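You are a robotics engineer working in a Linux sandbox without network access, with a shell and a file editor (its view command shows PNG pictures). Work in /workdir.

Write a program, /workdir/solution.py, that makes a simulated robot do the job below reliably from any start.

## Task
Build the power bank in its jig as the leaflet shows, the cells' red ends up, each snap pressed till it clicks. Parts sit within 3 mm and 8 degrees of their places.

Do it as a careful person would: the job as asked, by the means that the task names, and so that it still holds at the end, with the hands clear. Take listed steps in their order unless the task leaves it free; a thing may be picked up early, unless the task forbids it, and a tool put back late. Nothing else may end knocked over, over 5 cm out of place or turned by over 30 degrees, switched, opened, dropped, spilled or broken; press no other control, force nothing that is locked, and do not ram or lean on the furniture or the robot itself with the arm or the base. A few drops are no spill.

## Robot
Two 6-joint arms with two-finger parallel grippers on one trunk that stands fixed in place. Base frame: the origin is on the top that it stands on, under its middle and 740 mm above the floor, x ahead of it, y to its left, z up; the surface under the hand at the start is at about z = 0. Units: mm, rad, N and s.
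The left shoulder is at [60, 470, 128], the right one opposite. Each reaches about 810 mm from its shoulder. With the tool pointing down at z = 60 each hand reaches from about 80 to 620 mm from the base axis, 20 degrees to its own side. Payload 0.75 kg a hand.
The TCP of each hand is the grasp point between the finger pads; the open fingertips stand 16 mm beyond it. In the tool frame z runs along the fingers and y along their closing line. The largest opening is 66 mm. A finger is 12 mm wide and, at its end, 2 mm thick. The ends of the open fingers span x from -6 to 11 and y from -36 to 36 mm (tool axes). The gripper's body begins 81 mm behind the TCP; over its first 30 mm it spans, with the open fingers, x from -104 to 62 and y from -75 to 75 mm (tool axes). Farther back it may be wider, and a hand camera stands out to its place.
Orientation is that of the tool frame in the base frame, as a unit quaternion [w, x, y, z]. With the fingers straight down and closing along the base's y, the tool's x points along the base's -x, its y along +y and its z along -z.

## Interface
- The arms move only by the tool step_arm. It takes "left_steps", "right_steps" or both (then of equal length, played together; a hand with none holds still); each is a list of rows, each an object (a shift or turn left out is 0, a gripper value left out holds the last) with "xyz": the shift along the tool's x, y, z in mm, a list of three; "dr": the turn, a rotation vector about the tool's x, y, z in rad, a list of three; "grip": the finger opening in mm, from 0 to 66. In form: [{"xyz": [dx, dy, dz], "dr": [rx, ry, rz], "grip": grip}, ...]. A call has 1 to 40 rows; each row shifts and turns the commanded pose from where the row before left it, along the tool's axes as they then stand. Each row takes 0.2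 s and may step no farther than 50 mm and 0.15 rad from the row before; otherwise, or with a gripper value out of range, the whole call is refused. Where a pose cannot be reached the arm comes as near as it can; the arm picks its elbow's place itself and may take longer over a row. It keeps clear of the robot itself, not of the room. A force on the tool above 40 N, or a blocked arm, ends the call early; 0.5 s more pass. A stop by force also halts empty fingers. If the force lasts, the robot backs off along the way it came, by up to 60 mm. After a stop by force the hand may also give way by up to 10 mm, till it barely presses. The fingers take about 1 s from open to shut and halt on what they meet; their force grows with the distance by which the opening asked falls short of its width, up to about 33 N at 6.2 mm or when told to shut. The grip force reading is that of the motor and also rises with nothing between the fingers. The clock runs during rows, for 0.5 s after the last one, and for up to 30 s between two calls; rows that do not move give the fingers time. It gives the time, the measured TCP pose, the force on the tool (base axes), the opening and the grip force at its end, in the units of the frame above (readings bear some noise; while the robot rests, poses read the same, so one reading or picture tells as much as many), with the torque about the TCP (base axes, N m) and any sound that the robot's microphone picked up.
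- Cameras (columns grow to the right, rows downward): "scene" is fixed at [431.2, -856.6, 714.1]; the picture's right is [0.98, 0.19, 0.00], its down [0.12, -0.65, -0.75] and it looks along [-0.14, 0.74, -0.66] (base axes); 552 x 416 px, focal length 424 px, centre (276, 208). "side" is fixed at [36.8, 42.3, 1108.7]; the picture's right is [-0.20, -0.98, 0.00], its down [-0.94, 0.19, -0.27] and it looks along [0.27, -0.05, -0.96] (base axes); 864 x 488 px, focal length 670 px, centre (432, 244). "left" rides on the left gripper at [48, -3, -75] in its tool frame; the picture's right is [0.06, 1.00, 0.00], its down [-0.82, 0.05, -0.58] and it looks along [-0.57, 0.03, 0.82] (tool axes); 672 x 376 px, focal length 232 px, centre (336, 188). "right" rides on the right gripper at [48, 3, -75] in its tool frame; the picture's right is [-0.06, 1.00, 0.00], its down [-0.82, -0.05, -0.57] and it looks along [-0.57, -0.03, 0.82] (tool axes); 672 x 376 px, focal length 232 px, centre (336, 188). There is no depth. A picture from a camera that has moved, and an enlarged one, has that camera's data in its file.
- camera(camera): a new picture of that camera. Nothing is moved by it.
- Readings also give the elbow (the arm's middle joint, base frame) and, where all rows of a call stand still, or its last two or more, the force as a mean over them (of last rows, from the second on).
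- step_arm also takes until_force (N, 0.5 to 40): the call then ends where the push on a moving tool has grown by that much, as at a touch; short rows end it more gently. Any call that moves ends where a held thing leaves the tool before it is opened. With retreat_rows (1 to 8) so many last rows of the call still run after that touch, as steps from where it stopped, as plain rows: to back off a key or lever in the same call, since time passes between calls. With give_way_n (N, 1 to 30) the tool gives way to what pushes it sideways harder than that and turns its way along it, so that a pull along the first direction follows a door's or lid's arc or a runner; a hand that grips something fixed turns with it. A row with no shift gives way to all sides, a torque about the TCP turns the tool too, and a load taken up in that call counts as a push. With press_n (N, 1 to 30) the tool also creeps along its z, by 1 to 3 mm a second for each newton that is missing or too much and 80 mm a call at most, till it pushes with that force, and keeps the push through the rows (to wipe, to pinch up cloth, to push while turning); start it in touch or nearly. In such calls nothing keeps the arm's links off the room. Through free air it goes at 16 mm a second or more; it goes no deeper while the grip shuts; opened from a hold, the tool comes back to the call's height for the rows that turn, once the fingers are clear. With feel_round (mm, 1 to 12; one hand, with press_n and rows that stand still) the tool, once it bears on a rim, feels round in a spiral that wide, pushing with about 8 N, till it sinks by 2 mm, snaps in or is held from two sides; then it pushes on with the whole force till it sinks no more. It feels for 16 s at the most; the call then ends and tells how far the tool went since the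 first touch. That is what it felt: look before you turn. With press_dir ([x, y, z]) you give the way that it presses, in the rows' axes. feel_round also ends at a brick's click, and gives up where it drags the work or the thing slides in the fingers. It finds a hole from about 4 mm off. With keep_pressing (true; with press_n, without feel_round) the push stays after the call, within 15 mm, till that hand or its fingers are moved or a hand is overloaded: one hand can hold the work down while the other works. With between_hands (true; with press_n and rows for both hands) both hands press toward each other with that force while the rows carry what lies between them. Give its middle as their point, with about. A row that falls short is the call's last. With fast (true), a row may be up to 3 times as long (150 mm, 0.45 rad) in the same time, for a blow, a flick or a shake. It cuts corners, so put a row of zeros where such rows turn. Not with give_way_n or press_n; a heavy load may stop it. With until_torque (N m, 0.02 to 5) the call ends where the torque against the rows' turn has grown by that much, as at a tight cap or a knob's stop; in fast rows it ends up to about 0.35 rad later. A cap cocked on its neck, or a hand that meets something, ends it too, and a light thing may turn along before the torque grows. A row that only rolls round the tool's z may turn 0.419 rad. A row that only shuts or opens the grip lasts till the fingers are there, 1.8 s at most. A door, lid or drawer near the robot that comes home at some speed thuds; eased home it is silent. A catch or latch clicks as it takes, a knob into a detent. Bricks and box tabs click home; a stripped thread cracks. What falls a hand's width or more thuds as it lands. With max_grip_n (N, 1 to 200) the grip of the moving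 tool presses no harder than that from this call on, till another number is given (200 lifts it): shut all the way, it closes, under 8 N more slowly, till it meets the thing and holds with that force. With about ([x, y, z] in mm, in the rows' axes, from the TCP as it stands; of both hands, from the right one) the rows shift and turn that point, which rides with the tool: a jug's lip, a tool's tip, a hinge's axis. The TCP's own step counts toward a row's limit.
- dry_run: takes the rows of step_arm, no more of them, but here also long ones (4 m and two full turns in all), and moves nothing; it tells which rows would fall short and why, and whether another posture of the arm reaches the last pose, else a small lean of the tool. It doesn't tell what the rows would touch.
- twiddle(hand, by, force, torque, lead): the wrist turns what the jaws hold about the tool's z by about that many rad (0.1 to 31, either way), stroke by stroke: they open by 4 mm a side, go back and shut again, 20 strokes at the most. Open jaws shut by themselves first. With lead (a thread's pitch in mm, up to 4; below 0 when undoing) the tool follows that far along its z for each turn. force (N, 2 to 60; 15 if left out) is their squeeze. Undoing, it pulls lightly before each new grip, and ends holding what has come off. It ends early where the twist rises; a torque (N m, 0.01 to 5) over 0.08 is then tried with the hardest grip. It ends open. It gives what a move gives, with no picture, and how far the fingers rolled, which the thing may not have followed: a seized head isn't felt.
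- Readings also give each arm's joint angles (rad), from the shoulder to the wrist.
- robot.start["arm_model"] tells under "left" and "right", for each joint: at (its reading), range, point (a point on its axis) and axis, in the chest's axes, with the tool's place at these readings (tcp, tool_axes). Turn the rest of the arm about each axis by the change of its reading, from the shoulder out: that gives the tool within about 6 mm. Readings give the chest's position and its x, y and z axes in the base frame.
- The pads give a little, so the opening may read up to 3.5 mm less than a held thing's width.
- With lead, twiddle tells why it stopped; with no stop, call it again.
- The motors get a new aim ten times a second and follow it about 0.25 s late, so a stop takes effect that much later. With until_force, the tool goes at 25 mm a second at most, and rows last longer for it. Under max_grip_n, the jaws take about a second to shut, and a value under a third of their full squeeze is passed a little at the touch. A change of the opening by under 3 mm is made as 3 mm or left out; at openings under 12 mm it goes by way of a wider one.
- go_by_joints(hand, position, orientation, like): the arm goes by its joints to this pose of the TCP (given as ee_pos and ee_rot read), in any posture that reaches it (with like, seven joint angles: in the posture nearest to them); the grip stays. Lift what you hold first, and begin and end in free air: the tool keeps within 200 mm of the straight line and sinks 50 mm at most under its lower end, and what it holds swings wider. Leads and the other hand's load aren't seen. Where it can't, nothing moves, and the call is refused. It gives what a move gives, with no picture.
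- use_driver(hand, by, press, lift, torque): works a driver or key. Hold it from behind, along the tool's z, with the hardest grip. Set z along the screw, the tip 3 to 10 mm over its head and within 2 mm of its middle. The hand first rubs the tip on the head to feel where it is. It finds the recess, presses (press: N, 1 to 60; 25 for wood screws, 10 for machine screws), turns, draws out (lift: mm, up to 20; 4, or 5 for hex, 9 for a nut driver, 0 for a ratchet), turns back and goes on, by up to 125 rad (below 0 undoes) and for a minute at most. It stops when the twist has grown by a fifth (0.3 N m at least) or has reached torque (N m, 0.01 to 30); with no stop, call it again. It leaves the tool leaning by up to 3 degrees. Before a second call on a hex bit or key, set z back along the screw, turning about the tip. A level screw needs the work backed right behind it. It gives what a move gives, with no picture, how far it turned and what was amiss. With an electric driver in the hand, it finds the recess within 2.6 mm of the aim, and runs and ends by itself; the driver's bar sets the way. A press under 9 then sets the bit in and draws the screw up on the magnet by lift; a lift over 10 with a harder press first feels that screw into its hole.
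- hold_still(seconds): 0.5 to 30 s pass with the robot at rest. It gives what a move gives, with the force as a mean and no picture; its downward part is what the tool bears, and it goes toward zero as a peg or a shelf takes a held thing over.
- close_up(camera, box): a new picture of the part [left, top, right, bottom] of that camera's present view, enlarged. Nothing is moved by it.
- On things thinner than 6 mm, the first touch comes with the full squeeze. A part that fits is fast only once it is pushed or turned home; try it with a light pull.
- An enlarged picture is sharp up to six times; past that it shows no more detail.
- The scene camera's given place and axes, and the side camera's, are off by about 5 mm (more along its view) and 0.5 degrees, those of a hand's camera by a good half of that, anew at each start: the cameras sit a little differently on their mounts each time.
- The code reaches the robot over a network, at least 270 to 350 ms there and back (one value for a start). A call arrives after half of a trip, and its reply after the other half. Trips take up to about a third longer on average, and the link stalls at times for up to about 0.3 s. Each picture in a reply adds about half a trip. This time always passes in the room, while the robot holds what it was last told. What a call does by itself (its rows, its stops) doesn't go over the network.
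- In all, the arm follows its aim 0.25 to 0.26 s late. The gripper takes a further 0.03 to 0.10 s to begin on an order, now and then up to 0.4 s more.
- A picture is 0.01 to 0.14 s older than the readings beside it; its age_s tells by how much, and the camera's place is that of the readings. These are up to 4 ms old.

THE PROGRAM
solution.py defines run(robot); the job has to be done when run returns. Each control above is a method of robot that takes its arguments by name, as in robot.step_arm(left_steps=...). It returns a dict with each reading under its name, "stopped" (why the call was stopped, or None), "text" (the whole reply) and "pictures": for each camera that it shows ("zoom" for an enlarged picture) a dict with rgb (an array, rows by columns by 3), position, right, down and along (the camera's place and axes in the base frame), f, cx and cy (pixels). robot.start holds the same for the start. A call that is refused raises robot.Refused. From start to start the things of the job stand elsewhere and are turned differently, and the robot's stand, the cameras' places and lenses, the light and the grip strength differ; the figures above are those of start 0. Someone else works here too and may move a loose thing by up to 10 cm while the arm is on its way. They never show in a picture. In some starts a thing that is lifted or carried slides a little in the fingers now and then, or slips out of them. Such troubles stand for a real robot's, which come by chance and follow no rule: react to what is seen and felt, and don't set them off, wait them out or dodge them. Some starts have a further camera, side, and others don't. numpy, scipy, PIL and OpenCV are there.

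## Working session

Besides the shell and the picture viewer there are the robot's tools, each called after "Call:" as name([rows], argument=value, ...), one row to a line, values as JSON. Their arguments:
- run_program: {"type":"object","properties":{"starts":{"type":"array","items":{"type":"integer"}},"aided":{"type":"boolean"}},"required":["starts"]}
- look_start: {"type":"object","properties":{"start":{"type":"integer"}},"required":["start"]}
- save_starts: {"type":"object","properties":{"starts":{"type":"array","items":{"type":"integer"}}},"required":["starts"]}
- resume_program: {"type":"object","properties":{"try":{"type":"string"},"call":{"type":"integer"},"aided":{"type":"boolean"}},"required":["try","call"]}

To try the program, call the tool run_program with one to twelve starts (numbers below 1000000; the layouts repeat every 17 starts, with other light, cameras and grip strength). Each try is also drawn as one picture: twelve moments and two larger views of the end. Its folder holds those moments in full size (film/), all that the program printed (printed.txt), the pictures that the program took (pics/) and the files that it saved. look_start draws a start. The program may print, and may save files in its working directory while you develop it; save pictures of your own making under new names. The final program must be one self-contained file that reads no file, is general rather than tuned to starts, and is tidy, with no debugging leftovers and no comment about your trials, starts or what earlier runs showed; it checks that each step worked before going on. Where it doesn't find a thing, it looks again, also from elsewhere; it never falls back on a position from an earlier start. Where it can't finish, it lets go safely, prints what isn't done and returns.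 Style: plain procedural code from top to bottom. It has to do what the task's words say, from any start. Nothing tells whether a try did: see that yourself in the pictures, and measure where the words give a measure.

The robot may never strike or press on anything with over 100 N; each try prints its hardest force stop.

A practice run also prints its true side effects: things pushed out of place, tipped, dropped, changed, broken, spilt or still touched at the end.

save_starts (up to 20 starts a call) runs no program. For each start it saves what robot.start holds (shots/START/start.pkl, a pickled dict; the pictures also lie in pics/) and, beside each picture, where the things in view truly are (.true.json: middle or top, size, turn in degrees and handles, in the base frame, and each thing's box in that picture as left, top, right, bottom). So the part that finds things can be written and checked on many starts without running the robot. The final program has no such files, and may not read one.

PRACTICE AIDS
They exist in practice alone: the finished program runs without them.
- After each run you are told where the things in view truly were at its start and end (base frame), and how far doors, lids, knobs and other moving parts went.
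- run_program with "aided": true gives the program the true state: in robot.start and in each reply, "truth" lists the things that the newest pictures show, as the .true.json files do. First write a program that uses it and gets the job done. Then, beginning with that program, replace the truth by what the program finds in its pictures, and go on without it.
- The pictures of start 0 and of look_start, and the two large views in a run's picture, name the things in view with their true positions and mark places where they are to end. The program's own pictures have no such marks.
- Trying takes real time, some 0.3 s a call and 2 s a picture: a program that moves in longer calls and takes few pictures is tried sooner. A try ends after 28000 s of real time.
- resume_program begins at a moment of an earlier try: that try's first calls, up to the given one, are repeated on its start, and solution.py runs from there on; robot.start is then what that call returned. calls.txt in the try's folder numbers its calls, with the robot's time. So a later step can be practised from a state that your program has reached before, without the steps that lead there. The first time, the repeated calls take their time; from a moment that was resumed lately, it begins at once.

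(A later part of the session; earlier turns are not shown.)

```bash
cd /workdir && cat src/10_geometry.py src/20_shapes.py
```

```text
import math
from types import SimpleNamespace as Record

import cv2
import numpy as np
from scipy.optimize import least_squares
from scipy.spatial import ConvexHull
from scipy.spatial.transform import Rotation

cv2.setNumThreads(1)

# ---------------------------------------------------------------- poses (4 x 4, mm and rad)

DEG = math.pi / 180
X, Y, Z = np.eye(3)
DOWN = np.diag([-1.0, 1.0, -1.0])
norm = np.linalg.norm


def turn(vector):
    return cv2.Rodrigues(np.asarray(vector, float))[0]


def turn_vector(rotation):
    return Rotation.from_matrix(rotation).as_rotvec()


def frame(position=(0, 0, 0), rotation=None):
    pose = np.eye(4)
    pose[:3, 3] = position
    if rotation is not None:
        pose[:3, :3] = rotation
    return pose


def flat(x, y, z, yaw=0.0):
    return frame((x, y, z), turn(Z * yaw))


def inverse(pose):
    return frame(-pose[:3, :3].T @ pose[:3, 3], pose[:3, :3].T)


def apply(pose, points):
    return np.asarray(points, float) @ pose[:3, :3].T + pose[:3, 3]


def nudge(pose, change):
    """The pose shifted and turned about its own origin, along the outer axes."""
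    return frame(pose[:3, 3] + change[:3], turn(change[3:]) @ pose[:3, :3])


def difference(pose, reference):
    """The change that nudges the reference into the pose."""
    return np.r_[pose[:3, 3] - reference[:3, 3], turn_vector(pose[:3, :3] @ reference[:3, :3].T)]


def raised(pose, height):
    return frame(pose[:3, 3] + Z * height, pose[:3, :3])


def yaw_of(pose):
    return math.atan2(pose[1, 0], pose[0, 0])


def tilt_of(pose):
    return math.acos(np.clip(pose[2, 2], -1, 1))


def unit(vectors):
    return vectors / (norm(vectors, axis=-1, keepdims=True) + 1e-9)


def spread(shift, height, lean, yaw):
    """Standard deviations of a pose, given in mm and degrees."""
    return np.array([shift, shift, height, lean * DEG, lean * DEG, yaw * DEG])


# ---------------------------------------------------------------- shapes made of convex solids

def solid(points, colour, spacing=2.0):
    """A convex solid with its planes and with sample points along its edges."""
    points = np.asarray(points, float)
    hull = ConvexHull(points)
    planes, plane_of = np.unique(np.round(hull.equations, 6), axis=0, return_inverse=True)
    printed = np.ptp(points[:, 2]) < 0.2
    samples = []
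    for corners, neighbours, own in zip(hull.simplices, hull.neighbors, plane_of):
        for k, other in enumerate(plane_of[neighbours]):
            a, b = points[np.delete(corners, k)]
            sides = planes[[own, other], :3]
            if own >= other or (printed and sides[:, 2].max() < 0.9):
                continue
            count = max(1, round(norm(b - a) / spacing))
            for i in range(count):
                samples.append(np.r_[a + (b - a) * (i + 0.5) / count, (b - a) / count, sides.ravel()])
    middle = (points.max(0) + points.min(0)) / 2
    return Record(points=points, planes=planes, colour=np.array(colour, float), samples=np.array(samples),
                  middle=middle, radius=norm(points - middle, axis=1).max())


def prism(outline, bottom, top, colour):
    return solid([(x, y, z) for x, y in outline for z in (bottom, top)], colour)


def block(x, y, length, width, bottom, top, colour, corner=0.0):
    angles = np.linspace(0, math.pi / 2, 5) if corner else [0.0]
    outline = [(x + sx * (length / 2 - corner + corner * math.cos(a)), y + sy * (width / 2 - corner + corner * math.sin(a)))
               for sx in (-1, 1) for sy in (-1, 1) for a in angles]
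    return prism(outline, bottom, top, colour)


def disc(x, y, diameter, bottom, top, colour):
    count = 32 if diameter > 10 else 16
    radius = diameter / 2 / math.sqrt(math.cos(math.pi / count))
    angles = np.arange(count) * 2 * math.pi / count
    return prism(np.c_[x + radius * np.cos(angles), y + radius * np.sin(angles)], bottom, top, colour)


def shape(*solids):
    points = np.vstack([s.points for s in solids])
    low, high = points.min(0), points.max(0)
    corners = np.array([(x, y, z) for x in (low[0], high[0]) for y in (low[1], high[1]) for z in (low[2], high[2])])
    return Record(solids=solids, samples=np.vstack([s.samples for s in solids]), low=low, high=high, corners=corners,
                  middle=(low + high) / 2, radius=norm(high - low) / 2)


def part(name, repeats, colour, *solids):
    """A named shape that looks the same so many times in a full turn about its z."""
    model = shape(*solids)
    model.name, model.repeats, model.colour = name, repeats, np.array(colour, float)
    return model


def resting(model, rotation):
    """The pose in which a shape, turned like this, lies on the table at the origin."""
    corners = model.corners @ rotation.T
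    return frame(-np.r_[corners[:, :2].mean(0), corners[:, 2].min()], rotation)


def thing(model, pose):
    return Record(shape=model, pose=pose)


def middle_of(item):
    return apply(item.pose, item.shape.middle)


def corners_of(item):
    return apply(item.pose, item.shape.corners)


def cast(origin, rays, things):
    """Distance, colour and owner of what each unit ray meets first; the table lies behind everything."""
    distance = np.full(len(rays), 1e4)
    colour = np.tile(np.array(TABLE, float), (len(rays), 1))
    owner = np.full(len(rays), -1)
    for number, item in enumerate(things):
        start = apply(inverse(item.pose), origin)
        local = rays @ item.pose[:3, :3]
        to_middle = item.shape.middle - start
        if (to_middle @ to_middle - (local @ to_middle) ** 2).min() > item.shape.radius ** 2:
            continue
        for piece in item.shape.solids:
            to_middle = piece.middle - start
            near = np.flatnonzero(to_middle @ to_middle - (local @ to_middle) ** 2 < piece.radius ** 2)
            if not len(near):
                continue
            slope = local[near] @ piece.planes[:, :3].T + 1e-12
            reach = -(piece.planes[:, :3] @ start + piece.planes[:, 3]) / slope
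            entries = np.where(slope < 0, reach, -1e9)
            enter, leave = entries.max(1), np.where(slope > 0, reach, 1e9).min(1)
            hit = (enter < leave) & (enter > 0) & (enter < distance[near])
            upward = piece.planes[entries[hit].argmax(1), :3] @ item.pose[2, :3]
            distance[near[hit]], owner[near[hit]] = enter[hit], number
            colour[near[hit]] = piece.colour * (0.62 + 0.38 * np.clip(upward, -0.3, 1))[:, None]
    return distance, colour, owner


# ---------------------------------------------------------------- the things of the job
# Each origin lies in the middle of the underside; x runs to the right of the leaflet's view from above.

TABLE, STEEL, WHITE, BLACK = (120, 155, 125), (175, 175, 172), (205, 202, 190), (28, 28, 28)
GREEN, RED, YELLOW, ORANGE = (45, 130, 62), (185, 52, 45), (200, 182, 78), (190, 100, 48)
PORT, TEAL, PAD, NAVY = (45, 60, 165), (85, 115, 125), (55, 100, 140), (20, 65, 125)
BOARD, GREY, SOOT, CARD = (36, 92, 52), (66, 66, 70), (42, 42, 42), (160, 122, 70)
SOCKETS = [(21.5 * (i - 1.5), 21.5 * (j - 0.5)) for j in range(2) for i in range(4)]
CORNERS = [(sx, sy) for sx in (-1, 1) for sy in (-1, 1)]
SIDES = (-1, 1)
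ROUND = 1000

JIG = part("jig", 2, STEEL, block(0, 0, 149.6, 103.8, 0, 6, STEEL, 6),
           *[disc(65 * sx, 42.1 * sy, 8.8, 6, 8.5, STEEL) for sx, sy in CORNERS],
           *[block(0, 34.7 * s, 88, 9.2, 6, 14.5, STEEL) for s in SIDES],
           *[block(56.2 * s, 0, 9.2, 48, 6, 14.5, STEEL) for s in SIDES],
           block(0, 0, 99.6, 56.6, 6, 10, (50, 50, 50), 3),
           *[block(0, 26.6 * s, 96, 3.4, 10, 16, BLACK) for s in SIDES],
           *[block(48.1 * s, 0, 3.4, 53, 10, 16, BLACK) for s in SIDES],
           *[block(0, 25.3 * s, 94.6, 1.2, 16, 21, BLACK) for s in SIDES],
           *[block(46.8 * s, 0, 1.2, 51.6, 16, 21, BLACK) for s in SIDES],
           *[disc(x, y, 12, 10, 10.1, STEEL) for x, y in SOCKETS])
LOWER = part("lower spacer", 2, SOOT, block(0, 0, 90, 47, 0, 26, GREY),
             *[disc(x, y, 20.9, 26, 26.05, BLACK) for x, y in SOCKETS])
CELL = part("cell", ROUND, GREEN, disc(0, 0, 18.3, 0, 64.5, GREEN), disc(0, 0, 18.4, 57, 60, (150, 55, 30)),
            disc(0, 0, 14.5, 64.5, 64.6, WHITE), disc(0, 0, 7, 64.6, 65, (150, 150, 148)))
UPPER = part("upper spacer", 2, ORANGE, block(0, 0, 90, 47, 0, 15, ORANGE),
             *[disc(x, y, 6.2, 15, 15.05, STEEL) for x, y in SOCKETS], *[disc(39 * s, 0, 5, 15, 21, ORANGE) for s in SIDES])
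PLATE = part("contact plate", 2, YELLOW, block(0, 0, 88, 44, 0, 3, YELLOW),
             *[block(0, 10.75 * s, 68, 6, 3, 3.05, (150, 148, 145)) for s in SIDES],
             *[disc(39 * s, 0, 6.6, 3, 3.05, (90, 85, 75)) for s in SIDES],
             *[block(31.1 * sx, 17 * sy, 1.3, 6, 3, 4.6, BLACK) for sx, sy in CORNERS],
             *[block(27 * sx, 21.1 * sy, 6, 1.3, 3, 4.6, BLACK) for sx, sy in CORNERS])
CIRCUIT = part("charging circuit", 1, BOARD, block(0, 0, 60, 40, 0, 2.2, BOARD),
               *[block(-19, 9 * s, 13.8, 7, 2.2, 14.7, (50, 85, 60)) for s in SIDES],
               *[block(-19, 9 * s, 13.8, 7, 14.7, 14.75, STEEL) for s in SIDES],
               *[block(-19, 9 * s, 12, 5.3, 14.75, 14.8, PORT) for s in SIDES],
               block(-2.4, -12.5, 8.5, 8.5, 2.2, 6.3, (72, 72, 72)),
               *[block(13 + 13.1 * s, 7, 1.3, 16, 2.2, 3.8, BLACK) for s in SIDES],
               *[block(13 + 9 * sx, 7 + 9.1 * sy, 6, 1.3, 2.2, 3.8, BLACK) for sx, sy in CORNERS],
               *[block(19 + 7.1 * s, -12, 1.3, 12, 2.2, 3.8, BLACK) for s in SIDES],
               *[block(19, -12 + 7.1 * s, 12, 1.3, 2.2, 3.8, BLACK) for s in SIDES])
DISPLAY = part("charge display", 1, (50, 58, 60), block(0, 0, 24, 16, 0, 11, WHITE, 1),
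               block(0, 0, 22, 14, 11, 11.05, BLACK), block(7.2, -2, 3, 4, 11.05, 11.1, TEAL),
               *[block(x, 0, 5.2, 8.6, 11.05, 11.1, (62, 80, 86), 2) for x in (-5.5, 1)])
EMITTER = part("torch emitter", ROUND, (210, 198, 85), disc(0, 0, 12, 0, 11, STEEL), disc(0, 0, 10, 11, 11.05, (210, 198, 85)))
SLEEVE = part("sleeve", 2, NAVY, *[block(0, 27.75 * s, 100, 1.5, 0, 84, NAVY) for s in SIDES],
              *[block(49.25 * s, 0, 1.5, 57, 0, 84, NAVY) for s in SIDES])
CAP = part("top cap", 1, SOOT, block(0, 0, 94.6, 51.6, 0, 7, BLACK), block(0, 0, 100, 57, 7, 15, SOOT, 2),
           *[block(-19, 9 * s, 15.3, 8.2, 15, 15.05, STEEL) for s in SIDES],
           *[block(-19, 9 * s, 12.4, 5.8, 15.05, 15.1, PORT) for s in SIDES],
           block(13, 7, 24, 16, 15, 15.05, TEAL, 2), disc(19, -12, 11, 15, 15.05, (210, 198, 85)))
KNOB = part("red knob", ROUND, RED, disc(0, 0, 13, 0, 7, RED))

TRAY = part("tray", 1, STEEL, block(0, 0, 234, 132, 0, 2, STEEL, 6), block(-50, 39, 70, 30, 2, 12, PAD),
            block(60, 39, 70, 30, 2, 12, PAD), block(76, -35, 44, 28, 2, 12, PAD), block(-81, -35, 17, 11, 2, 12, PAD),
            block(-31, -35, 8.4, 8.4, 2, 12, PAD), block(14, -35, 9, 9, 2, 12, PAD))
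RACK = part("rack", 2, WHITE, block(0, 0, 186, 85, 0, 19, WHITE),
            *[disc(46.7 * (i - 1.5), 23.35 * s, 19.2, 19, 19.05, (110, 108, 100)) for i in range(4) for s in SIDES])
LEAFLET = part("leaflet", 1, WHITE, solid([(215 * s, y, z) for s in SIDES for y, z in ((0, 0), (153, 262), (156, 0))], WHITE))
CARTON = part("carton", 2, CARD, block(0, 0, 200, 140, 0, 135, CARD))

# One finger, in the tool's axes with the jaws shut; the other is its mirror image.
WEDGE = [(9.5, 0, 16), (9.6, 1.5, 16), (-0.2, 0, 16), (-0.2, 1.5, 16),
         (24.5, 7.6, -57.6), (24, 36.2, -57.6), (-28.1, 8.1, -57.6), (-24, 36.2, -57.6)]
KNUCKLE = [(16 + 10.5 * math.cos(a), y, -49 + 10.5 * math.sin(a)) for a in np.arange(12) * math.pi / 6 for y in (7, 29)]
SLIDE = [(x, y, z) for x in (-25, 22) for y in (7.5, 33) for z in (-57.6, -80)]
FINGERS = {side: shape(*[solid(np.array(points) * [1, side, 1], (30, 35, 30)) for points in (WEDGE, KNUCKLE, SLIDE)])
           for side in SIDES}
TIP = np.array([4.6, 0, 16])


def fingers(tool, opening):
    return [thing(FINGERS[side], tool @ frame(Y * side * opening / 2)) for side in SIDES]
```

```bash
cd /workdir && cat src/30_vision.py src/40_arm.py
```

```text
# ---------------------------------------------------------------- fitting shapes to the edges in pictures

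def make_view(picture, pose):
    return Record(rgb=picture["rgb"].astype(np.float32), pose=pose, f=picture["f"],
                  centre=np.array([picture["cx"], picture["cy"]]), slopes={})


def project(view, points):
    local = apply(inverse(view.pose), points)
    return local[..., :2] / np.maximum(local[..., 2:], 1.0) * view.f + view.centre


def rays_of(view, pixels):
    return unit(np.c_[(pixels - view.centre) / view.f, np.ones(len(pixels))]) @ view.pose[:3, :3].T


def at_height(view, pixels, z):
    rays = rays_of(view, np.atleast_2d(pixels))
    return view.pose[:3, 3] + rays * ((z - view.pose[2, 3]) / np.minimum(rays[:, 2:], -0.05))


def in_picture(view, pixels, margin=3):
    return ((pixels > margin) & (pixels < np.array(view.rgb.shape[1::-1]) - margin)).all(-1)


def pixel_size(view, item):
    return max(apply(inverse(view.pose), middle_of(item))[2], 30.0) / view.f


def read(image, pixels):
    grid = (pixels - 0.5).astype(np.float32)
    return cv2.remap(image, grid[..., 0], grid[..., 1], cv2.INTER_LINEAR, borderMode=cv2.BORDER_CONSTANT)


def slopes(view, blur):
    """Colour steps along columns and rows, relative to the brightness there."""
    blur = 0.8 * 1.5 ** max(0, round(math.log(blur / 0.8, 1.5)))
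    if blur not in view.slopes:
        smooth = cv2.GaussianBlur(view.rgb, (0, 0), blur)
        level = cv2.GaussianBlur(view.rgb.mean(2), (0, 0), 2 * blur + 2)[..., None] + 25
        gain = 2.5 * math.hypot(blur, 0.9) / 8 / level
        view.slopes[blur] = [cv2.Sobel(smooth, -1, dx, 1 - dx) * gain for dx in (1, 0)]
    return view.slopes[blur]


def expected_edges(view, item, others, most=700):
    """The edge samples of a thing that should show in a picture, with the colour step across each."""
    samples = item.shape.samples
    eye = view.pose[:3, 3]
    to_eye = apply(inverse(item.pose), eye) - samples[:, :3]
    first, second = (samples[:, 6:9] * to_eye).sum(1) > 0, (samples[:, 9:] * to_eye).sum(1) > 0
    sharp = (samples[:, 6:9] * samples[:, 9:]).sum(1) < 0.75
    samples = samples[(first != second) | (first & second & sharp)]
    samples = samples[in_picture(view, project(view, apply(item.pose, samples[:, :3])))]
    samples = samples[np.linspace(0, len(samples) - 1, min(most, len(samples))).astype(int)]
    if len(samples) < 8:
        return None
    points = apply(item.pose, samples[:, :3])
    pixels = project(view, points)
    along = project(view, points + samples[:, 3:6] @ item.pose[:3, :3].T) - pixels
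    across = unit(along[:, ::-1] * [1, -1])
    depth = norm(points - eye, axis=1)
    sides = np.vstack([pixels + 1.3 * across, pixels - 1.3 * across])
    distance, colour, owner = cast(eye, rays_of(view, sides), [item] + list(others))
    distance, colour, owner = distance.reshape(2, -1), colour.reshape(2, -1, 3), owner.reshape(2, -1)
    step = (colour[0] - colour[1]) / (colour.mean((0, 2))[:, None] + 25)
    shows = (distance.min(0) > depth * (1 - 5 / view.f) - 0.5) & (norm(step, axis=1) > 0.25) & (owner == 0).any(0)
    if shows.sum() < 8:
        return None
    return Record(points=samples[shows, :3], across=across[shows], hue=unit(step[shows]),
                  weight=np.minimum(norm(along[shows], axis=1) / 4, 1) * np.minimum(norm(step[shows], axis=1), 1))


def edge_strength(view, edges, pixels, blur):
    """How well the picture shows each edge (rows) at the given pixels (columns), from 0 to 1."""
    by_column, by_row = (read(image, pixels) for image in slopes(view, blur))
    step = by_column * edges.across[:, None, :1] + by_row * edges.across[:, None, 1:]
    fitting = np.einsum("nkc,nc->nk", step, edges.hue.astype(np.float32))
    fitting = np.maximum(1.6 * fitting - 0.6 * norm(step, axis=2), 0)
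    return fitting / (fitting + 0.25)


def coarse_search(view, item, others, reach, yaws, step):
    """Slides and turns a thing over the table; gives the best score and pose."""
    ticks = np.arange(-math.ceil(reach / step), math.ceil(reach / step) + 1) * step
    shifts = np.array([(x, y, 0) for x in ticks for y in ticks if math.hypot(x, y) <= reach + step / 2])
    best = (0.0, item.pose)
    for yaw in yaws:
        pose = nudge(item.pose, np.r_[0, 0, 0, 0, 0, yaw])
        edges = expected_edges(view, thing(item.shape, pose), others, most=260)
        if edges is None:
            continue
        pixels = project(view, apply(pose, edges.points)[:, None] + shifts)
        strength = edge_strength(view, edges, pixels, 0.7 * step / pixel_size(view, item))
        scores = edges.weight @ strength / (edges.weight.sum() + 3)
        if scores.max() > best[0]:
            best = (scores.max(), nudge(pose, np.r_[shifts[scores.argmax()], 0, 0, 0]))
    return best


def match_edges(view, edges, pose, reach):
    """For each edge sample: how far across it the picture's edge lies (pixels), and how clear that is."""
    offsets = np.linspace(-reach, reach, 2 * min(math.ceil(reach), 12) + 1)
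    pixels = project(view, apply(pose, edges.points))
    strength = edge_strength(view, edges, pixels[:, None] + edges.across[:, None] * offsets[:, None], reach / 8)
    peaks = np.zeros_like(strength)
    inner = strength[:, 1:-1]
    peaks[:, 1:-1] = inner * (inner >= strength[:, :-2]) * (inner > strength[:, 2:])
    best = np.clip((peaks * (1 - 0.5 * (offsets / reach) ** 2)).argmax(1), 1, len(offsets) - 2)
    rows = np.arange(len(best))
    before, at, after = (strength[rows, best + k] for k in (-1, 0, 1))
    between = np.clip((after - before) / (2 * (2 * at - before - after) + 1e-6), -0.5, 0.5)
    return offsets[best] + between * (offsets[1] - offsets[0]), peaks[rows, best]


def edge_jacobian(view, edges, pose):
    points = apply(pose, edges.points)
    local = apply(inverse(view.pose), points)
    pull = np.c_[edges.across, -(edges.across * local[:, :2]).sum(1) / local[:, 2]] * view.f / local[:, 2:]
    pull = pull @ view.pose[:3, :3].T
    return np.c_[pull, np.cross(points - pose[:3, 3], pull)]


def fit(views, item, others, prior, reach=3.0, mean=None):
    """Refines the pose of a thing; gives the pose, the share of its edges that agree, and the covariance.

    prior holds standard deviations (or a covariance) about mean; reach is how far off the edges may be, in mm.
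    """
    pose = item.pose
    mean = pose if mean is None else mean
    stiffness = np.diag(1 / prior ** 2) if prior.ndim == 1 else np.linalg.inv(prior)
    normal, agree, total = stiffness, 0.0, 0.0
    for stage, share in enumerate((1, 0.8, 0.55, 0.35, 0.2, 0, 0)):
        if stage in (0, 3, 5):
            expected = [expected_edges(view, thing(item.shape, pose), others) for view in views]
        found = []
        for view, edges in zip(views, expected):
            if edges is not None:
                size = pixel_size(view, item)
                span = max(share * reach / size, 0.6 / size, 2.5)
                offset, clear = match_edges(view, edges, pose, span)
                found.append((edge_jacobian(view, edges, pose), offset, clear, edges.weight, np.full(len(clear), span)))
        if not found:
            return Record(pose=item.pose, quality=0.0, support=0.0, covariance=np.linalg.inv(stiffness))
        jacobian, offset, clear, weight, span = (np.concatenate(column) for column in zip(*found))
        change, away = np.zeros(6), difference(pose, mean)
        for width in (0.6, 0.4, 0.3, 0.25):
            miss = (offset - jacobian @ change) / (width * span)
            trust = weight * clear * (clear > 0.12) / (1 + miss ** 2) ** 2 / (0.35 * span) ** 2
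            normal = jacobian.T @ (jacobian * trust[:, None]) + stiffness
            change = np.linalg.solve(normal, jacobian.T @ (trust * offset) - stiffness @ away)
        pose = nudge(pose, change)
        agree = weight @ ((clear > 0.2) & (abs(offset - jacobian @ change) < 0.6 * span))
        total = weight.sum()
    return Record(pose=pose, quality=agree / (total + 1), support=agree, covariance=np.linalg.inv(normal))


# ---------------------------------------------------------------- the arms
# The joints are read with a fixed error each (offsets) and stop short of their command by their friction (lag).

JOINTS = [0, 1, 3, 4, 5, 6]
USUAL_LAG = {1: np.array([2, 6, 1, 1.5, 4, 2.5]) / 1000, -1: np.array([-2.8, 0, -13, -1.5, -3, -2]) / 1000}
SHOULDER_LAG_PER_MM = {1: -0.019e-3, -1: -0.092e-3}


def read_pose(reply, name):
    w, x, y, z = reply[name + "_ee_rot"]
    return frame(reply[name + "_ee_pos"], Rotation.from_quat([x, y, z, w]).as_matrix())


def squared_up(columns):
    return Rotation.from_matrix(np.array(columns, float).T).as_matrix()


def camera_pose(picture):
    return frame(picture["position"], squared_up([picture["right"], picture["down"], picture["along"]]))


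def make_arm(robot, name):
    model, picture = robot.start["arm_model"][name], robot.start["pictures"][name]
    chest = np.array(robot.start["chest position"])
    arm = Record(robot=robot, name=name, zero=np.array(model["at"])[JOINTS], limits=np.array(model["range"])[JOINTS],
                 axes=unit(np.array(model["axis"])[JOINTS]), points=np.array(model["point"])[JOINTS] + chest,
                 tool=frame(chest + model["tcp"], squared_up(model["tool_axes"])),
                 errors=np.zeros(11), offsets=np.zeros(6), flange=np.eye(4), lens=picture, gain=colour_gain(picture), held=None, grip=66.0, command=None,
                 lag={side: lag.copy() for side, lag in USUAL_LAG.items()})
    arm.joints = arm.zero.copy()
    arm.told_mount = inverse(read_pose(robot.start, name)) @ camera_pose(picture)
    arm.mount = arm.told_mount.copy()
    take_readings(arm, robot.start)
    return arm


def chain(arm, joints):
    """The tool's pose, and the axis and a point of each joint."""
    motion, axes, points = np.eye(4), np.empty((6, 3)), np.empty((6, 3))
    for k in range(6):
        axes[k], points[k] = motion[:3, :3] @ arm.axes[k], apply(motion, arm.points[k])
        rotation = turn(arm.axes[k] * (joints[k] - arm.zero[k]))
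        motion = motion @ frame(arm.points[k] - rotation @ arm.points[k], rotation)
    return motion @ arm.tool, axes, points


def jacobian_of(pose, axes, points):
    return np.vstack([np.cross(axes, pose[:3, 3] - points).T, axes.T])


def solve_joints(arm, pose, near):
    """The joint angles for a pose, found from those nearby; None if there are none."""
    joints = np.array(near, float)
    for _ in range(30):
        now, axes, points = chain(arm, joints)
        step = np.linalg.solve(jacobian_of(now, axes, points) + 1e-9 * np.eye(6), difference(pose, now))
        joints += step * min(1, 0.5 / (abs(step).max() + 1e-12))
        if abs(step).max() < 1e-4:
            return joints
    return None


def tool_at(arm, joints):
    """Where the tool truly is when the joints read like this."""
    return chain(arm, joints + arm.offsets)[0] @ arm.flange


def tool_of(arm):
    return tool_at(arm, arm.joints)


def joints_for(arm, pose, near=None):
    """The readings that put the tool truly at a pose; None if they lie at the edge of the arm's range or beyond."""
    pose = pose @ inverse(arm.flange)
    if near is None:
        wrist = apply(pose, -200 * Z) - arm.points[1]
        if norm(wrist) > 600:
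            return None
        joints = solve_joints(arm, pose, [math.atan2(wrist[1], wrist[0]) * arm.axes[0, 2], 0.2, 1.3, 0, 1.5, 0])
        if joints is not None:
            joints[5] = (joints[5] - arm.offsets[5] + math.pi) % (2 * math.pi) - math.pi + arm.offsets[5]
    else:
        joints = solve_joints(arm, pose, near + arm.offsets)
    if joints is None:
        return None
    joints -= arm.offsets
    inside = (joints > arm.limits[:, 0] + 0.06).all() and (joints < arm.limits[:, 1] - 0.06).all()
    return joints if inside and joints[2] > 0.3 and joints[4] > 0.25 else None


def take_readings(arm, reply):
    angles = np.array(reply[arm.name + "_joint angles"])[JOINTS]
    joints = solve_joints(arm, read_pose(reply, arm.name), angles)
    arm.joints = angles if joints is None else joints
    arm.opening = reply[arm.name + "_opening"]
    arm.reply = reply


def rows_between(start, goal):
    shift, rotation = goal[:3, 3] - start[:3, 3], turn_vector(start[:3, :3].T @ goal[:3, :3])
    count = max(1, math.ceil(norm(shift) / 48), math.ceil(norm(rotation) / 0.145))
    return [{"xyz": (shift @ start[:3, :3] @ turn(rotation * k / count) / count).tolist(), "dr": (rotation / count).tolist()}
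            for k in range(count)]


def play(arm, rows, **options):
    """Sends rows to the arm; False if the arm did not run them as told."""
    for first in range(0, len(rows), 40):
        reply = arm.robot.step_arm(**{arm.name + "_steps": rows[first:first + 40]}, **options)
        take_readings(arm, reply)
        if reply["stopped"] or "out of reach" in reply["text"]:
            arm.command = None
            return False
    return True


def regain_command(arm):
    """Gives the arm an absolute aim, so that later rows start from a known command."""
    pose = chain(arm, arm.joints)[0]
    x, y, z, w = Rotation.from_matrix(pose[:3, :3]).as_quat()
    like = np.insert(arm.joints, 2, 0.0).tolist()
    take_readings(arm, arm.robot.go_by_joints(hand=arm.name, position=pose[:3, 3].tolist(), orientation=[w, x, y, z], like=like))
    arm.command = pose


def lag_of(arm, joints, sides):
    """How far the command lies from each joint while it moves to the given side."""
    lag = np.where(sides > 0, arm.lag[1], arm.lag[-1])
    lever = norm((chain(arm, joints)[0][:3, 3] - arm.points[1])[:2])
    lag[1] += SHOULDER_LAG_PER_MM[1 if sides[1] > 0 else -1] * lever
    return lag


def rows_for(arm, commands):
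    rows = []
    for command in commands:
        goal = chain(arm, command)[0]
        rows += rows_between(arm.command, goal)
        arm.command = goal
    return rows


def follow(arm, path, grip=None, free=True, **options):
    """Runs through a list of joint readings, commanding each joint ahead of its aim by its lag."""
    if arm.command is None:
        regain_command(arm)
    aims, commands, sides = arm.joints.copy(), [solve_joints(arm, arm.command, arm.joints)], np.zeros(6)
    for joints in path:
        moving = abs(joints - aims) > 7e-4
        sides = np.where(moving, np.sign(joints - aims), sides)
        lag, slack = lag_of(arm, joints, sides), commands[-1] - aims
        if (abs(lag - slack) * moving).max() > 0.008 and norm(joints - aims) < 0.08:
            commands.append(np.where(moving, aims + 0.85 * lag + 0.15 * slack, commands[-1]))
        commands.append(np.where(moving, joints + lag, commands[-1]))
        travel, aims = joints - arm.joints, np.where(moving, joints, aims)
    rows = rows_for(arm, commands[1:])
    if grip is not None:
        rows[0]["grip"] = arm.grip = grip
    if not play(arm, rows + [{}], **options):
        return False
    for k in range(6):
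        if free and 0.005 < travel[k] * sides[k] < 0.25:
            arm.lag[sides[k]][k] += 0.25 * np.clip(aims[k] - arm.joints[k], -0.01, 0.01)
    return True


def straight_path(arm, start, goal, near, stride):
    """Joint readings along a straight line of the tool; None if it leaves the arm's range."""
    change = difference(goal, start)
    count = max(1, math.ceil(norm(change[:3]) / stride), math.ceil(norm(change[3:]) / 0.12))
    path = []
    for k in range(1, count + 1):
        near = joints_for(arm, nudge(start, change * k / count), near)
        if near is None:
            return None
        path.append(near)
    return path


def joint_path(arm, start, goal):
    """Joint readings along an even swing of all joints."""
    poses = [tool_at(arm, start + (goal - start) * share) for share in np.linspace(0, 1, 7)]
    steps = np.array([difference(b, a) for a, b in zip(poses, poses[1:])])
    count = math.ceil(6 * max(norm(steps[:, :3], axis=1).max() / 40, norm(steps[:, 3:], axis=1).max() / 0.135, 0.1))
    return [start + (goal - start) * k / count for k in range(1, count + 1)]
```

```bash
cd /workdir && cat src/50_eyes.py src/52_calibrate.py src/55_find.py
```

```text
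# ---------------------------------------------------------------- looking with the hand cameras

CLEAR_SIGHT = turn(Y * -13 * DEG) @ Z  # in the tool's axes: from the camera past the fingers


def colour_gain(picture):
    """The factors that give the table its usual colour in the pictures of a camera."""
    pixels = picture["rgb"].reshape(-1, 3).astype(np.float32)
    red, green, blue = pixels.T
    table = (green > 1.08 * red) & (green > 1.03 * blue) & (green > 60)
    return np.float32(TABLE) / np.median(pixels[table if table.mean() > 0.03 else green > 60], axis=0)


def place_view(view):
    """Sets where a picture was taken from, by the present calibration of its arm."""
    arm = view.arm
    view.joints = solve_joints(arm, view.told @ inverse(arm.told_mount), view.joints)
    view.tool = tool_at(arm, view.joints)
    view.pose = view.tool @ arm.mount
    view.fingers = fingers(view.tool, view.opening)
    return view


def look(arm, points=None):
    """An enlarged picture from the hand's camera: of the given points, or of all that lies past the fingers."""
    size = np.array(arm.lens["rgb"].shape[1::-1])
    middle, half = size * [0.5, 0.25], size / 4
    if points is not None:
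        whole = Record(pose=tool_of(arm) @ arm.mount, f=arm.lens["f"], centre=np.array([arm.lens["cx"], arm.lens["cy"]]))
        pixels = np.clip(project(whole, points), 0, size)
        half = size / 2 * np.clip((np.ptp(pixels, axis=0) / size).max(), 0.2, 1)
        middle = np.clip((pixels.max(0) + pixels.min(0)) / 2, half, size - half)
    box = np.round(np.r_[middle - half, middle + half]).astype(int).tolist()
    picture = arm.robot.close_up(camera=arm.name, box=box)["pictures"]["zoom"]
    view = make_view(picture, None)
    view.rgb *= arm.gain
    view.arm, view.told, view.joints, view.opening = arm, camera_pose(picture), arm.joints, arm.opening
    view.read, view.jig = read_pose(arm.reply, arm.name), None
    return place_view(view)


def viewpoint(arm, target, distance, lean, swing=0.0, roll=0.0):
    """The tool's pose for looking at a point from the arm's own side, or from so far round it."""
    away = target - arm.points[1]
    rotation = turn(Z * (math.atan2(away[1], away[0]) + swing)) @ turn(Y * -lean) @ turn(Z * roll) @ turn(Y * 13 * DEG) @ DOWN
    return frame(target - rotation @ (CLEAR_SIGHT * distance + arm.mount[:3, 3]), rotation)

# ---------------------------------------------------------------- calibrating the arms against the jig

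def fit_mount(arm, views):
    """Finds where the camera sits on the hand, from the fingertips in its pictures."""
    wedges = shape(*[solid((np.array(WEDGE) + Y * views[0].opening / 2) * [1, side, 1], (30, 35, 30), 1.0) for side in SIDES])
    wedges.samples = wedges.samples[wedges.samples[:, 2] > -8]
    own = [Record(**{**vars(view), "pose": arm.mount}) for view in views]
    pose = np.eye(4)
    for reach in (6.0, 2.0):
        result = fit(own, thing(wedges, pose), [], np.r_[4, 4, 4, 0.01 * DEG, 0.01 * DEG, 0.2 * DEG], reach, np.eye(4))
        pose = result.pose
    arm.mount = inverse(pose) @ arm.mount
    return result.quality


def measure_jig(view, pose, reach):
    """Notes in a picture where the jig lies in the camera's axes; False if it does not show well."""
    step = max(1.0, reach / 10)
    _, pose = coarse_search(view, thing(JIG, pose), view.fingers, reach, np.array([0] if reach < 10 else [-6, -3, 0, 3, 6]) * DEG, step)
    for span in (3 * step, 2.0):
        result = fit([view], thing(JIG, pose), view.fingers, spread(20, 20, 5, 5), span)
        pose = result.pose
    if result.quality < 0.55 or result.support < 70:
        return False
    lever = np.eye(6)
    lever[:3, 3:] = np.cross(np.eye(3), pose[:3, 3] - view.pose[:3, 3]).T
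    noise = 4 * result.covariance + lever @ np.diag(spread(0.3, 0.3, 0.1, 0.1) ** 2) @ lever.T
    view.jig, view.trust = inverse(view.pose) @ pose, np.linalg.inv(np.linalg.cholesky(noise))
    return True


def adjust(arms, views, jig):
    """Solves for the errors of the joints and of the mounts that make all pictures of the jig agree; gives the jig's pose."""
    seen = [view for view in views if view.jig is not None]
    doubt = np.r_[[2.5 * DEG] * 6, 0.6, 0.6, 0.6, [0.35 * DEG] * 2]

    def settle(values):
        for arm, own in zip(arms, values[3:].reshape(len(arms), -1)):
            arm.errors, arm.offsets, arm.flange = own, own[:6], frame(own[6:9])
            arm.mount = frame(TIP, turn(np.r_[own[9:], 0])) @ frame(-TIP) @ arm.first_mount
        return flat(values[0], values[1], 0, values[2])

    def misses(values):
        pose = settle(values)
        return np.concatenate([view.trust @ difference(tool_at(view.arm, view.joints) @ view.arm.mount @ view.jig, pose)
                               for view in seen] + [arm.errors / doubt for arm in arms])

    first = np.concatenate([[jig[0, 3], jig[1, 3], yaw_of(jig)]] + [arm.errors for arm in arms])
    jig = settle(least_squares(misses, first, loss="soft_l1", f_scale=2.0, x_scale=np.r_[5, 5, 0.02, np.tile(doubt, len(arms))]).x)
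    for view in views:
        place_view(view)
    return jig


def spot_jig(view):
    """Looks for the jig in one picture, without knowing how the camera is turned."""
    plan, low = colour_plan([view], np.array(SOOT, float), 14)
    for pose in patches(plan, low, np.array([0, 0, 95, 54]), np.array([0, 0, 135, 90]), np.arange(-180, 0, 8) * DEG, 3):
        if measure_jig(view, pose, 20):
            return True
    return False

# ---------------------------------------------------------------- finding things by their colour and outline

GRID = 2.5  # mm for each pixel of a plan of the table


def colour_gap(rgb, colour):
    ratio = np.log((rgb + 20) / (colour + 20))
    level = ratio.mean(-1)
    return ((ratio - level[..., None]) ** 2).sum(-1) + 0.08 * level ** 2


def colour_plan(views, colour, height):
    """A plan of how much the pictures show a colour at a height, with the place of the plan's first pixel."""
    outlines = [at_height(view, np.array(view.rgb.shape[1::-1]) * [(0, 0), (1, 0), (1, 1), (0, 1)], height) for view in views]
    low = np.maximum(np.vstack(outlines).min(0)[:2], (-200, -720))
    size = np.maximum((np.minimum(np.vstack(outlines).max(0)[:2], (850, 720)) - low) / GRID, 8).astype(int)
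    total, seen = np.zeros(size[::-1], np.float32), np.zeros(size[::-1], np.float32)
    for view, outline in zip(views, outlines):
        small = cv2.resize(view.rgb, None, fx=0.5, fy=0.5, interpolation=cv2.INTER_AREA)
        alike = np.exp(-2.5 * colour_gap(small, colour) / colour_gap(np.array(TABLE), colour)).astype(np.float32)
        clear = np.ones_like(alike)
        for item in view.fingers:
            for piece in item.shape.solids:
                hull = cv2.convexHull(np.round(project(view, apply(item.pose, piece.points)) / 2).astype(np.int32))
                cv2.fillConvexPoly(clear, hull, 0)
        warp = cv2.getPerspectiveTransform(np.float32(project(view, outline) / 2 - 0.5), np.float32((outline[:, :2] - low) / GRID))
        clear = cv2.erode(clear, np.ones((5, 5)))
        total += cv2.warpPerspective(alike * clear, warp, tuple(size.tolist()))
        seen += cv2.warpPerspective(clear, warp, tuple(size.tolist()))
    return total / np.maximum(seen, 1), low


def patch_kernel(inner, outer, yaw):
    """Gives the mean over a turned rectangle, less that over its surround; both are (x, y, length, width)."""
    count = math.ceil((norm(outer[:2]) + norm(outer[2:]) / 2) / GRID)
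    x, y = np.meshgrid(*[np.arange(-count, count + 1) * GRID] * 2)
    along, across = x * math.cos(yaw) + y * math.sin(yaw), y * math.cos(yaw) - x * math.sin(yaw)
    inside, within = ((abs(along - r[0]) <= r[2] / 2) & (abs(across - r[1]) <= r[3] / 2) for r in (inner, outer))
    return np.float32(inside / inside.sum() - 0.7 * (within & ~inside) / (within & ~inside).sum())


def patches(plan, low, inner, outer, yaws, most):
    """The places and turns at which a rectangle stands out of a plan, the clearest first."""
    scores = np.array([cv2.filter2D(plan, -1, patch_kernel(inner, outer, yaw), borderType=cv2.BORDER_CONSTANT) for yaw in yaws])
    best, found = scores.max(0), []
    while len(found) < most and best.max() > 0.1:
        row, column = np.unravel_index(best.argmax(), best.shape)
        found.append(flat(*(low + GRID * np.array([column, row])), 0, yaws[scores[:, row, column].argmax()]))
        cv2.circle(best, (int(column), int(row)), int(max(0.6 * min(inner[2:]), 14) / GRID), 0, -1)
    return found


def hunches(views, model, rest, most):
    """Poses in which the colours suggest that a thing lies."""
    length, width, height = np.ptp(apply(rest, model.corners), axis=0)
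    plan, low = colour_plan(views, model.colour, rest[2, 3] + (model.middle @ rest[2, :3]) + 0.2 * height)
    yaws = [0.0] if abs(length - width) < 2 else np.arange(0, 180, 6 if length > 120 else 12) * DEG
    margin = 8 + 0.4 * height
    return [pose @ rest for pose in patches(plan, low, np.array([0, 0, 0.85 * length, 0.85 * width]),
                                            np.array([0, 0, length + margin, width + margin]), yaws, most)]


def share_shown(view, item):
    points = apply(item.pose, item.shape.middle + 0.8 * (item.shape.corners - item.shape.middle))
    pixels = project(view, points)
    shown = in_picture(view, pixels)
    if shown.any():
        shown &= cast(view.pose[:3, 3], rays_of(view, pixels), view.fingers)[2] < 0
    return shown.mean()


def colour_match(view, item, others):
    """How well the colours of a thing agree with a picture, from 0 to 1."""
    outline = project(view, corners_of(item))
    pixels = np.stack(np.meshgrid(*[np.linspace(a, b, 36) for a, b in zip(outline.min(0), outline.max(0))]), -1)
    seen, pixels = read(view.rgb, pixels).reshape(-1, 3), pixels.reshape(-1, 2)
    _, colour, owner = cast(view.pose[:3, 3], rays_of(view, pixels), [item] + list(others))
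    own = (owner == 0) & in_picture(view, pixels)
    return np.exp(-colour_gap(seen[own], colour[own]) / 0.05).mean() if own.sum() > 20 else 0.0


def neighbours(item, things, distance=110):
    return [other for other in things if other is not item
            and norm(middle_of(other) - middle_of(item)) < distance + item.shape.radius + other.shape.radius]


def turned(item, yaw):
    """The thing turned about the upright through its middle."""
    middle = middle_of(item)
    return thing(item.shape, frame(middle, turn(Z * yaw)) @ frame(-middle) @ item.pose)


def examine(views, item, things, reach, yaws, lean=3.0):
    """Fits a thing near its supposed pose in the pictures that show it best; gives it with a score."""
    shares = [share_shown(view, item) for view in views]
    ranked = sorted(range(len(views)), key=lambda k: -shares[k] ** 2 / pixel_size(views[k], item))
    others, prior, scores = neighbours(item, things), spread(reach, 8, lean, 8), []
    for view in [views[k] for k in ranked[:3] if shares[k] >= max(0.3, max(shares) - 0.3)]:
        hiding = others + view.fingers
        step = max(1.0, 1.8 * pixel_size(view, item))
        _, pose = coarse_search(view, item, hiding, 6 if scores else reach, [0] if scores else yaws, step)
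        result = fit([view], thing(item.shape, pose), hiding, prior, 2.5 * step, item.pose if scores else None)
        scores.append(result.quality * math.sqrt(colour_match(view, thing(item.shape, result.pose), hiding)))
        if scores[0] < 0.25:
            break
        if scores[-1] > 0.7 * scores[0]:
            item, prior = thing(item.shape, result.pose), result.covariance + np.diag(spread(1.5, 1, 0.5, 0.5) ** 2)
    return Record(shape=item.shape, pose=item.pose, score=(max(scores) + np.mean(scores)) / 2 if scores else 0.0)


def sightings(views, model, rest, things, most):
    """The things of one kind that the pictures show resting in a given way, the surest first."""
    upright = abs(rest[2, 2]) > 0.7
    halves = [0] if model.repeats > 1 and upright else [0, math.pi]
    yaws = [0] if model.repeats == ROUND and upright else np.array([-8, -4, 0, 4, 8]) * DEG
    found = []
    for pose in hunches(views, model, rest, most):
        item = thing(model, pose)
        if all(norm(middle_of(item) - middle_of(other)) > 14 for other in found if other.score > 0.5):
            reach = 22 if model is CELL and upright else 12
            found.append(max((examine(views, turned(item, half), things, reach, yaws) for half in halves), key=lambda s: s.score))
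    return sorted(found, key=lambda s: -s.score)
```

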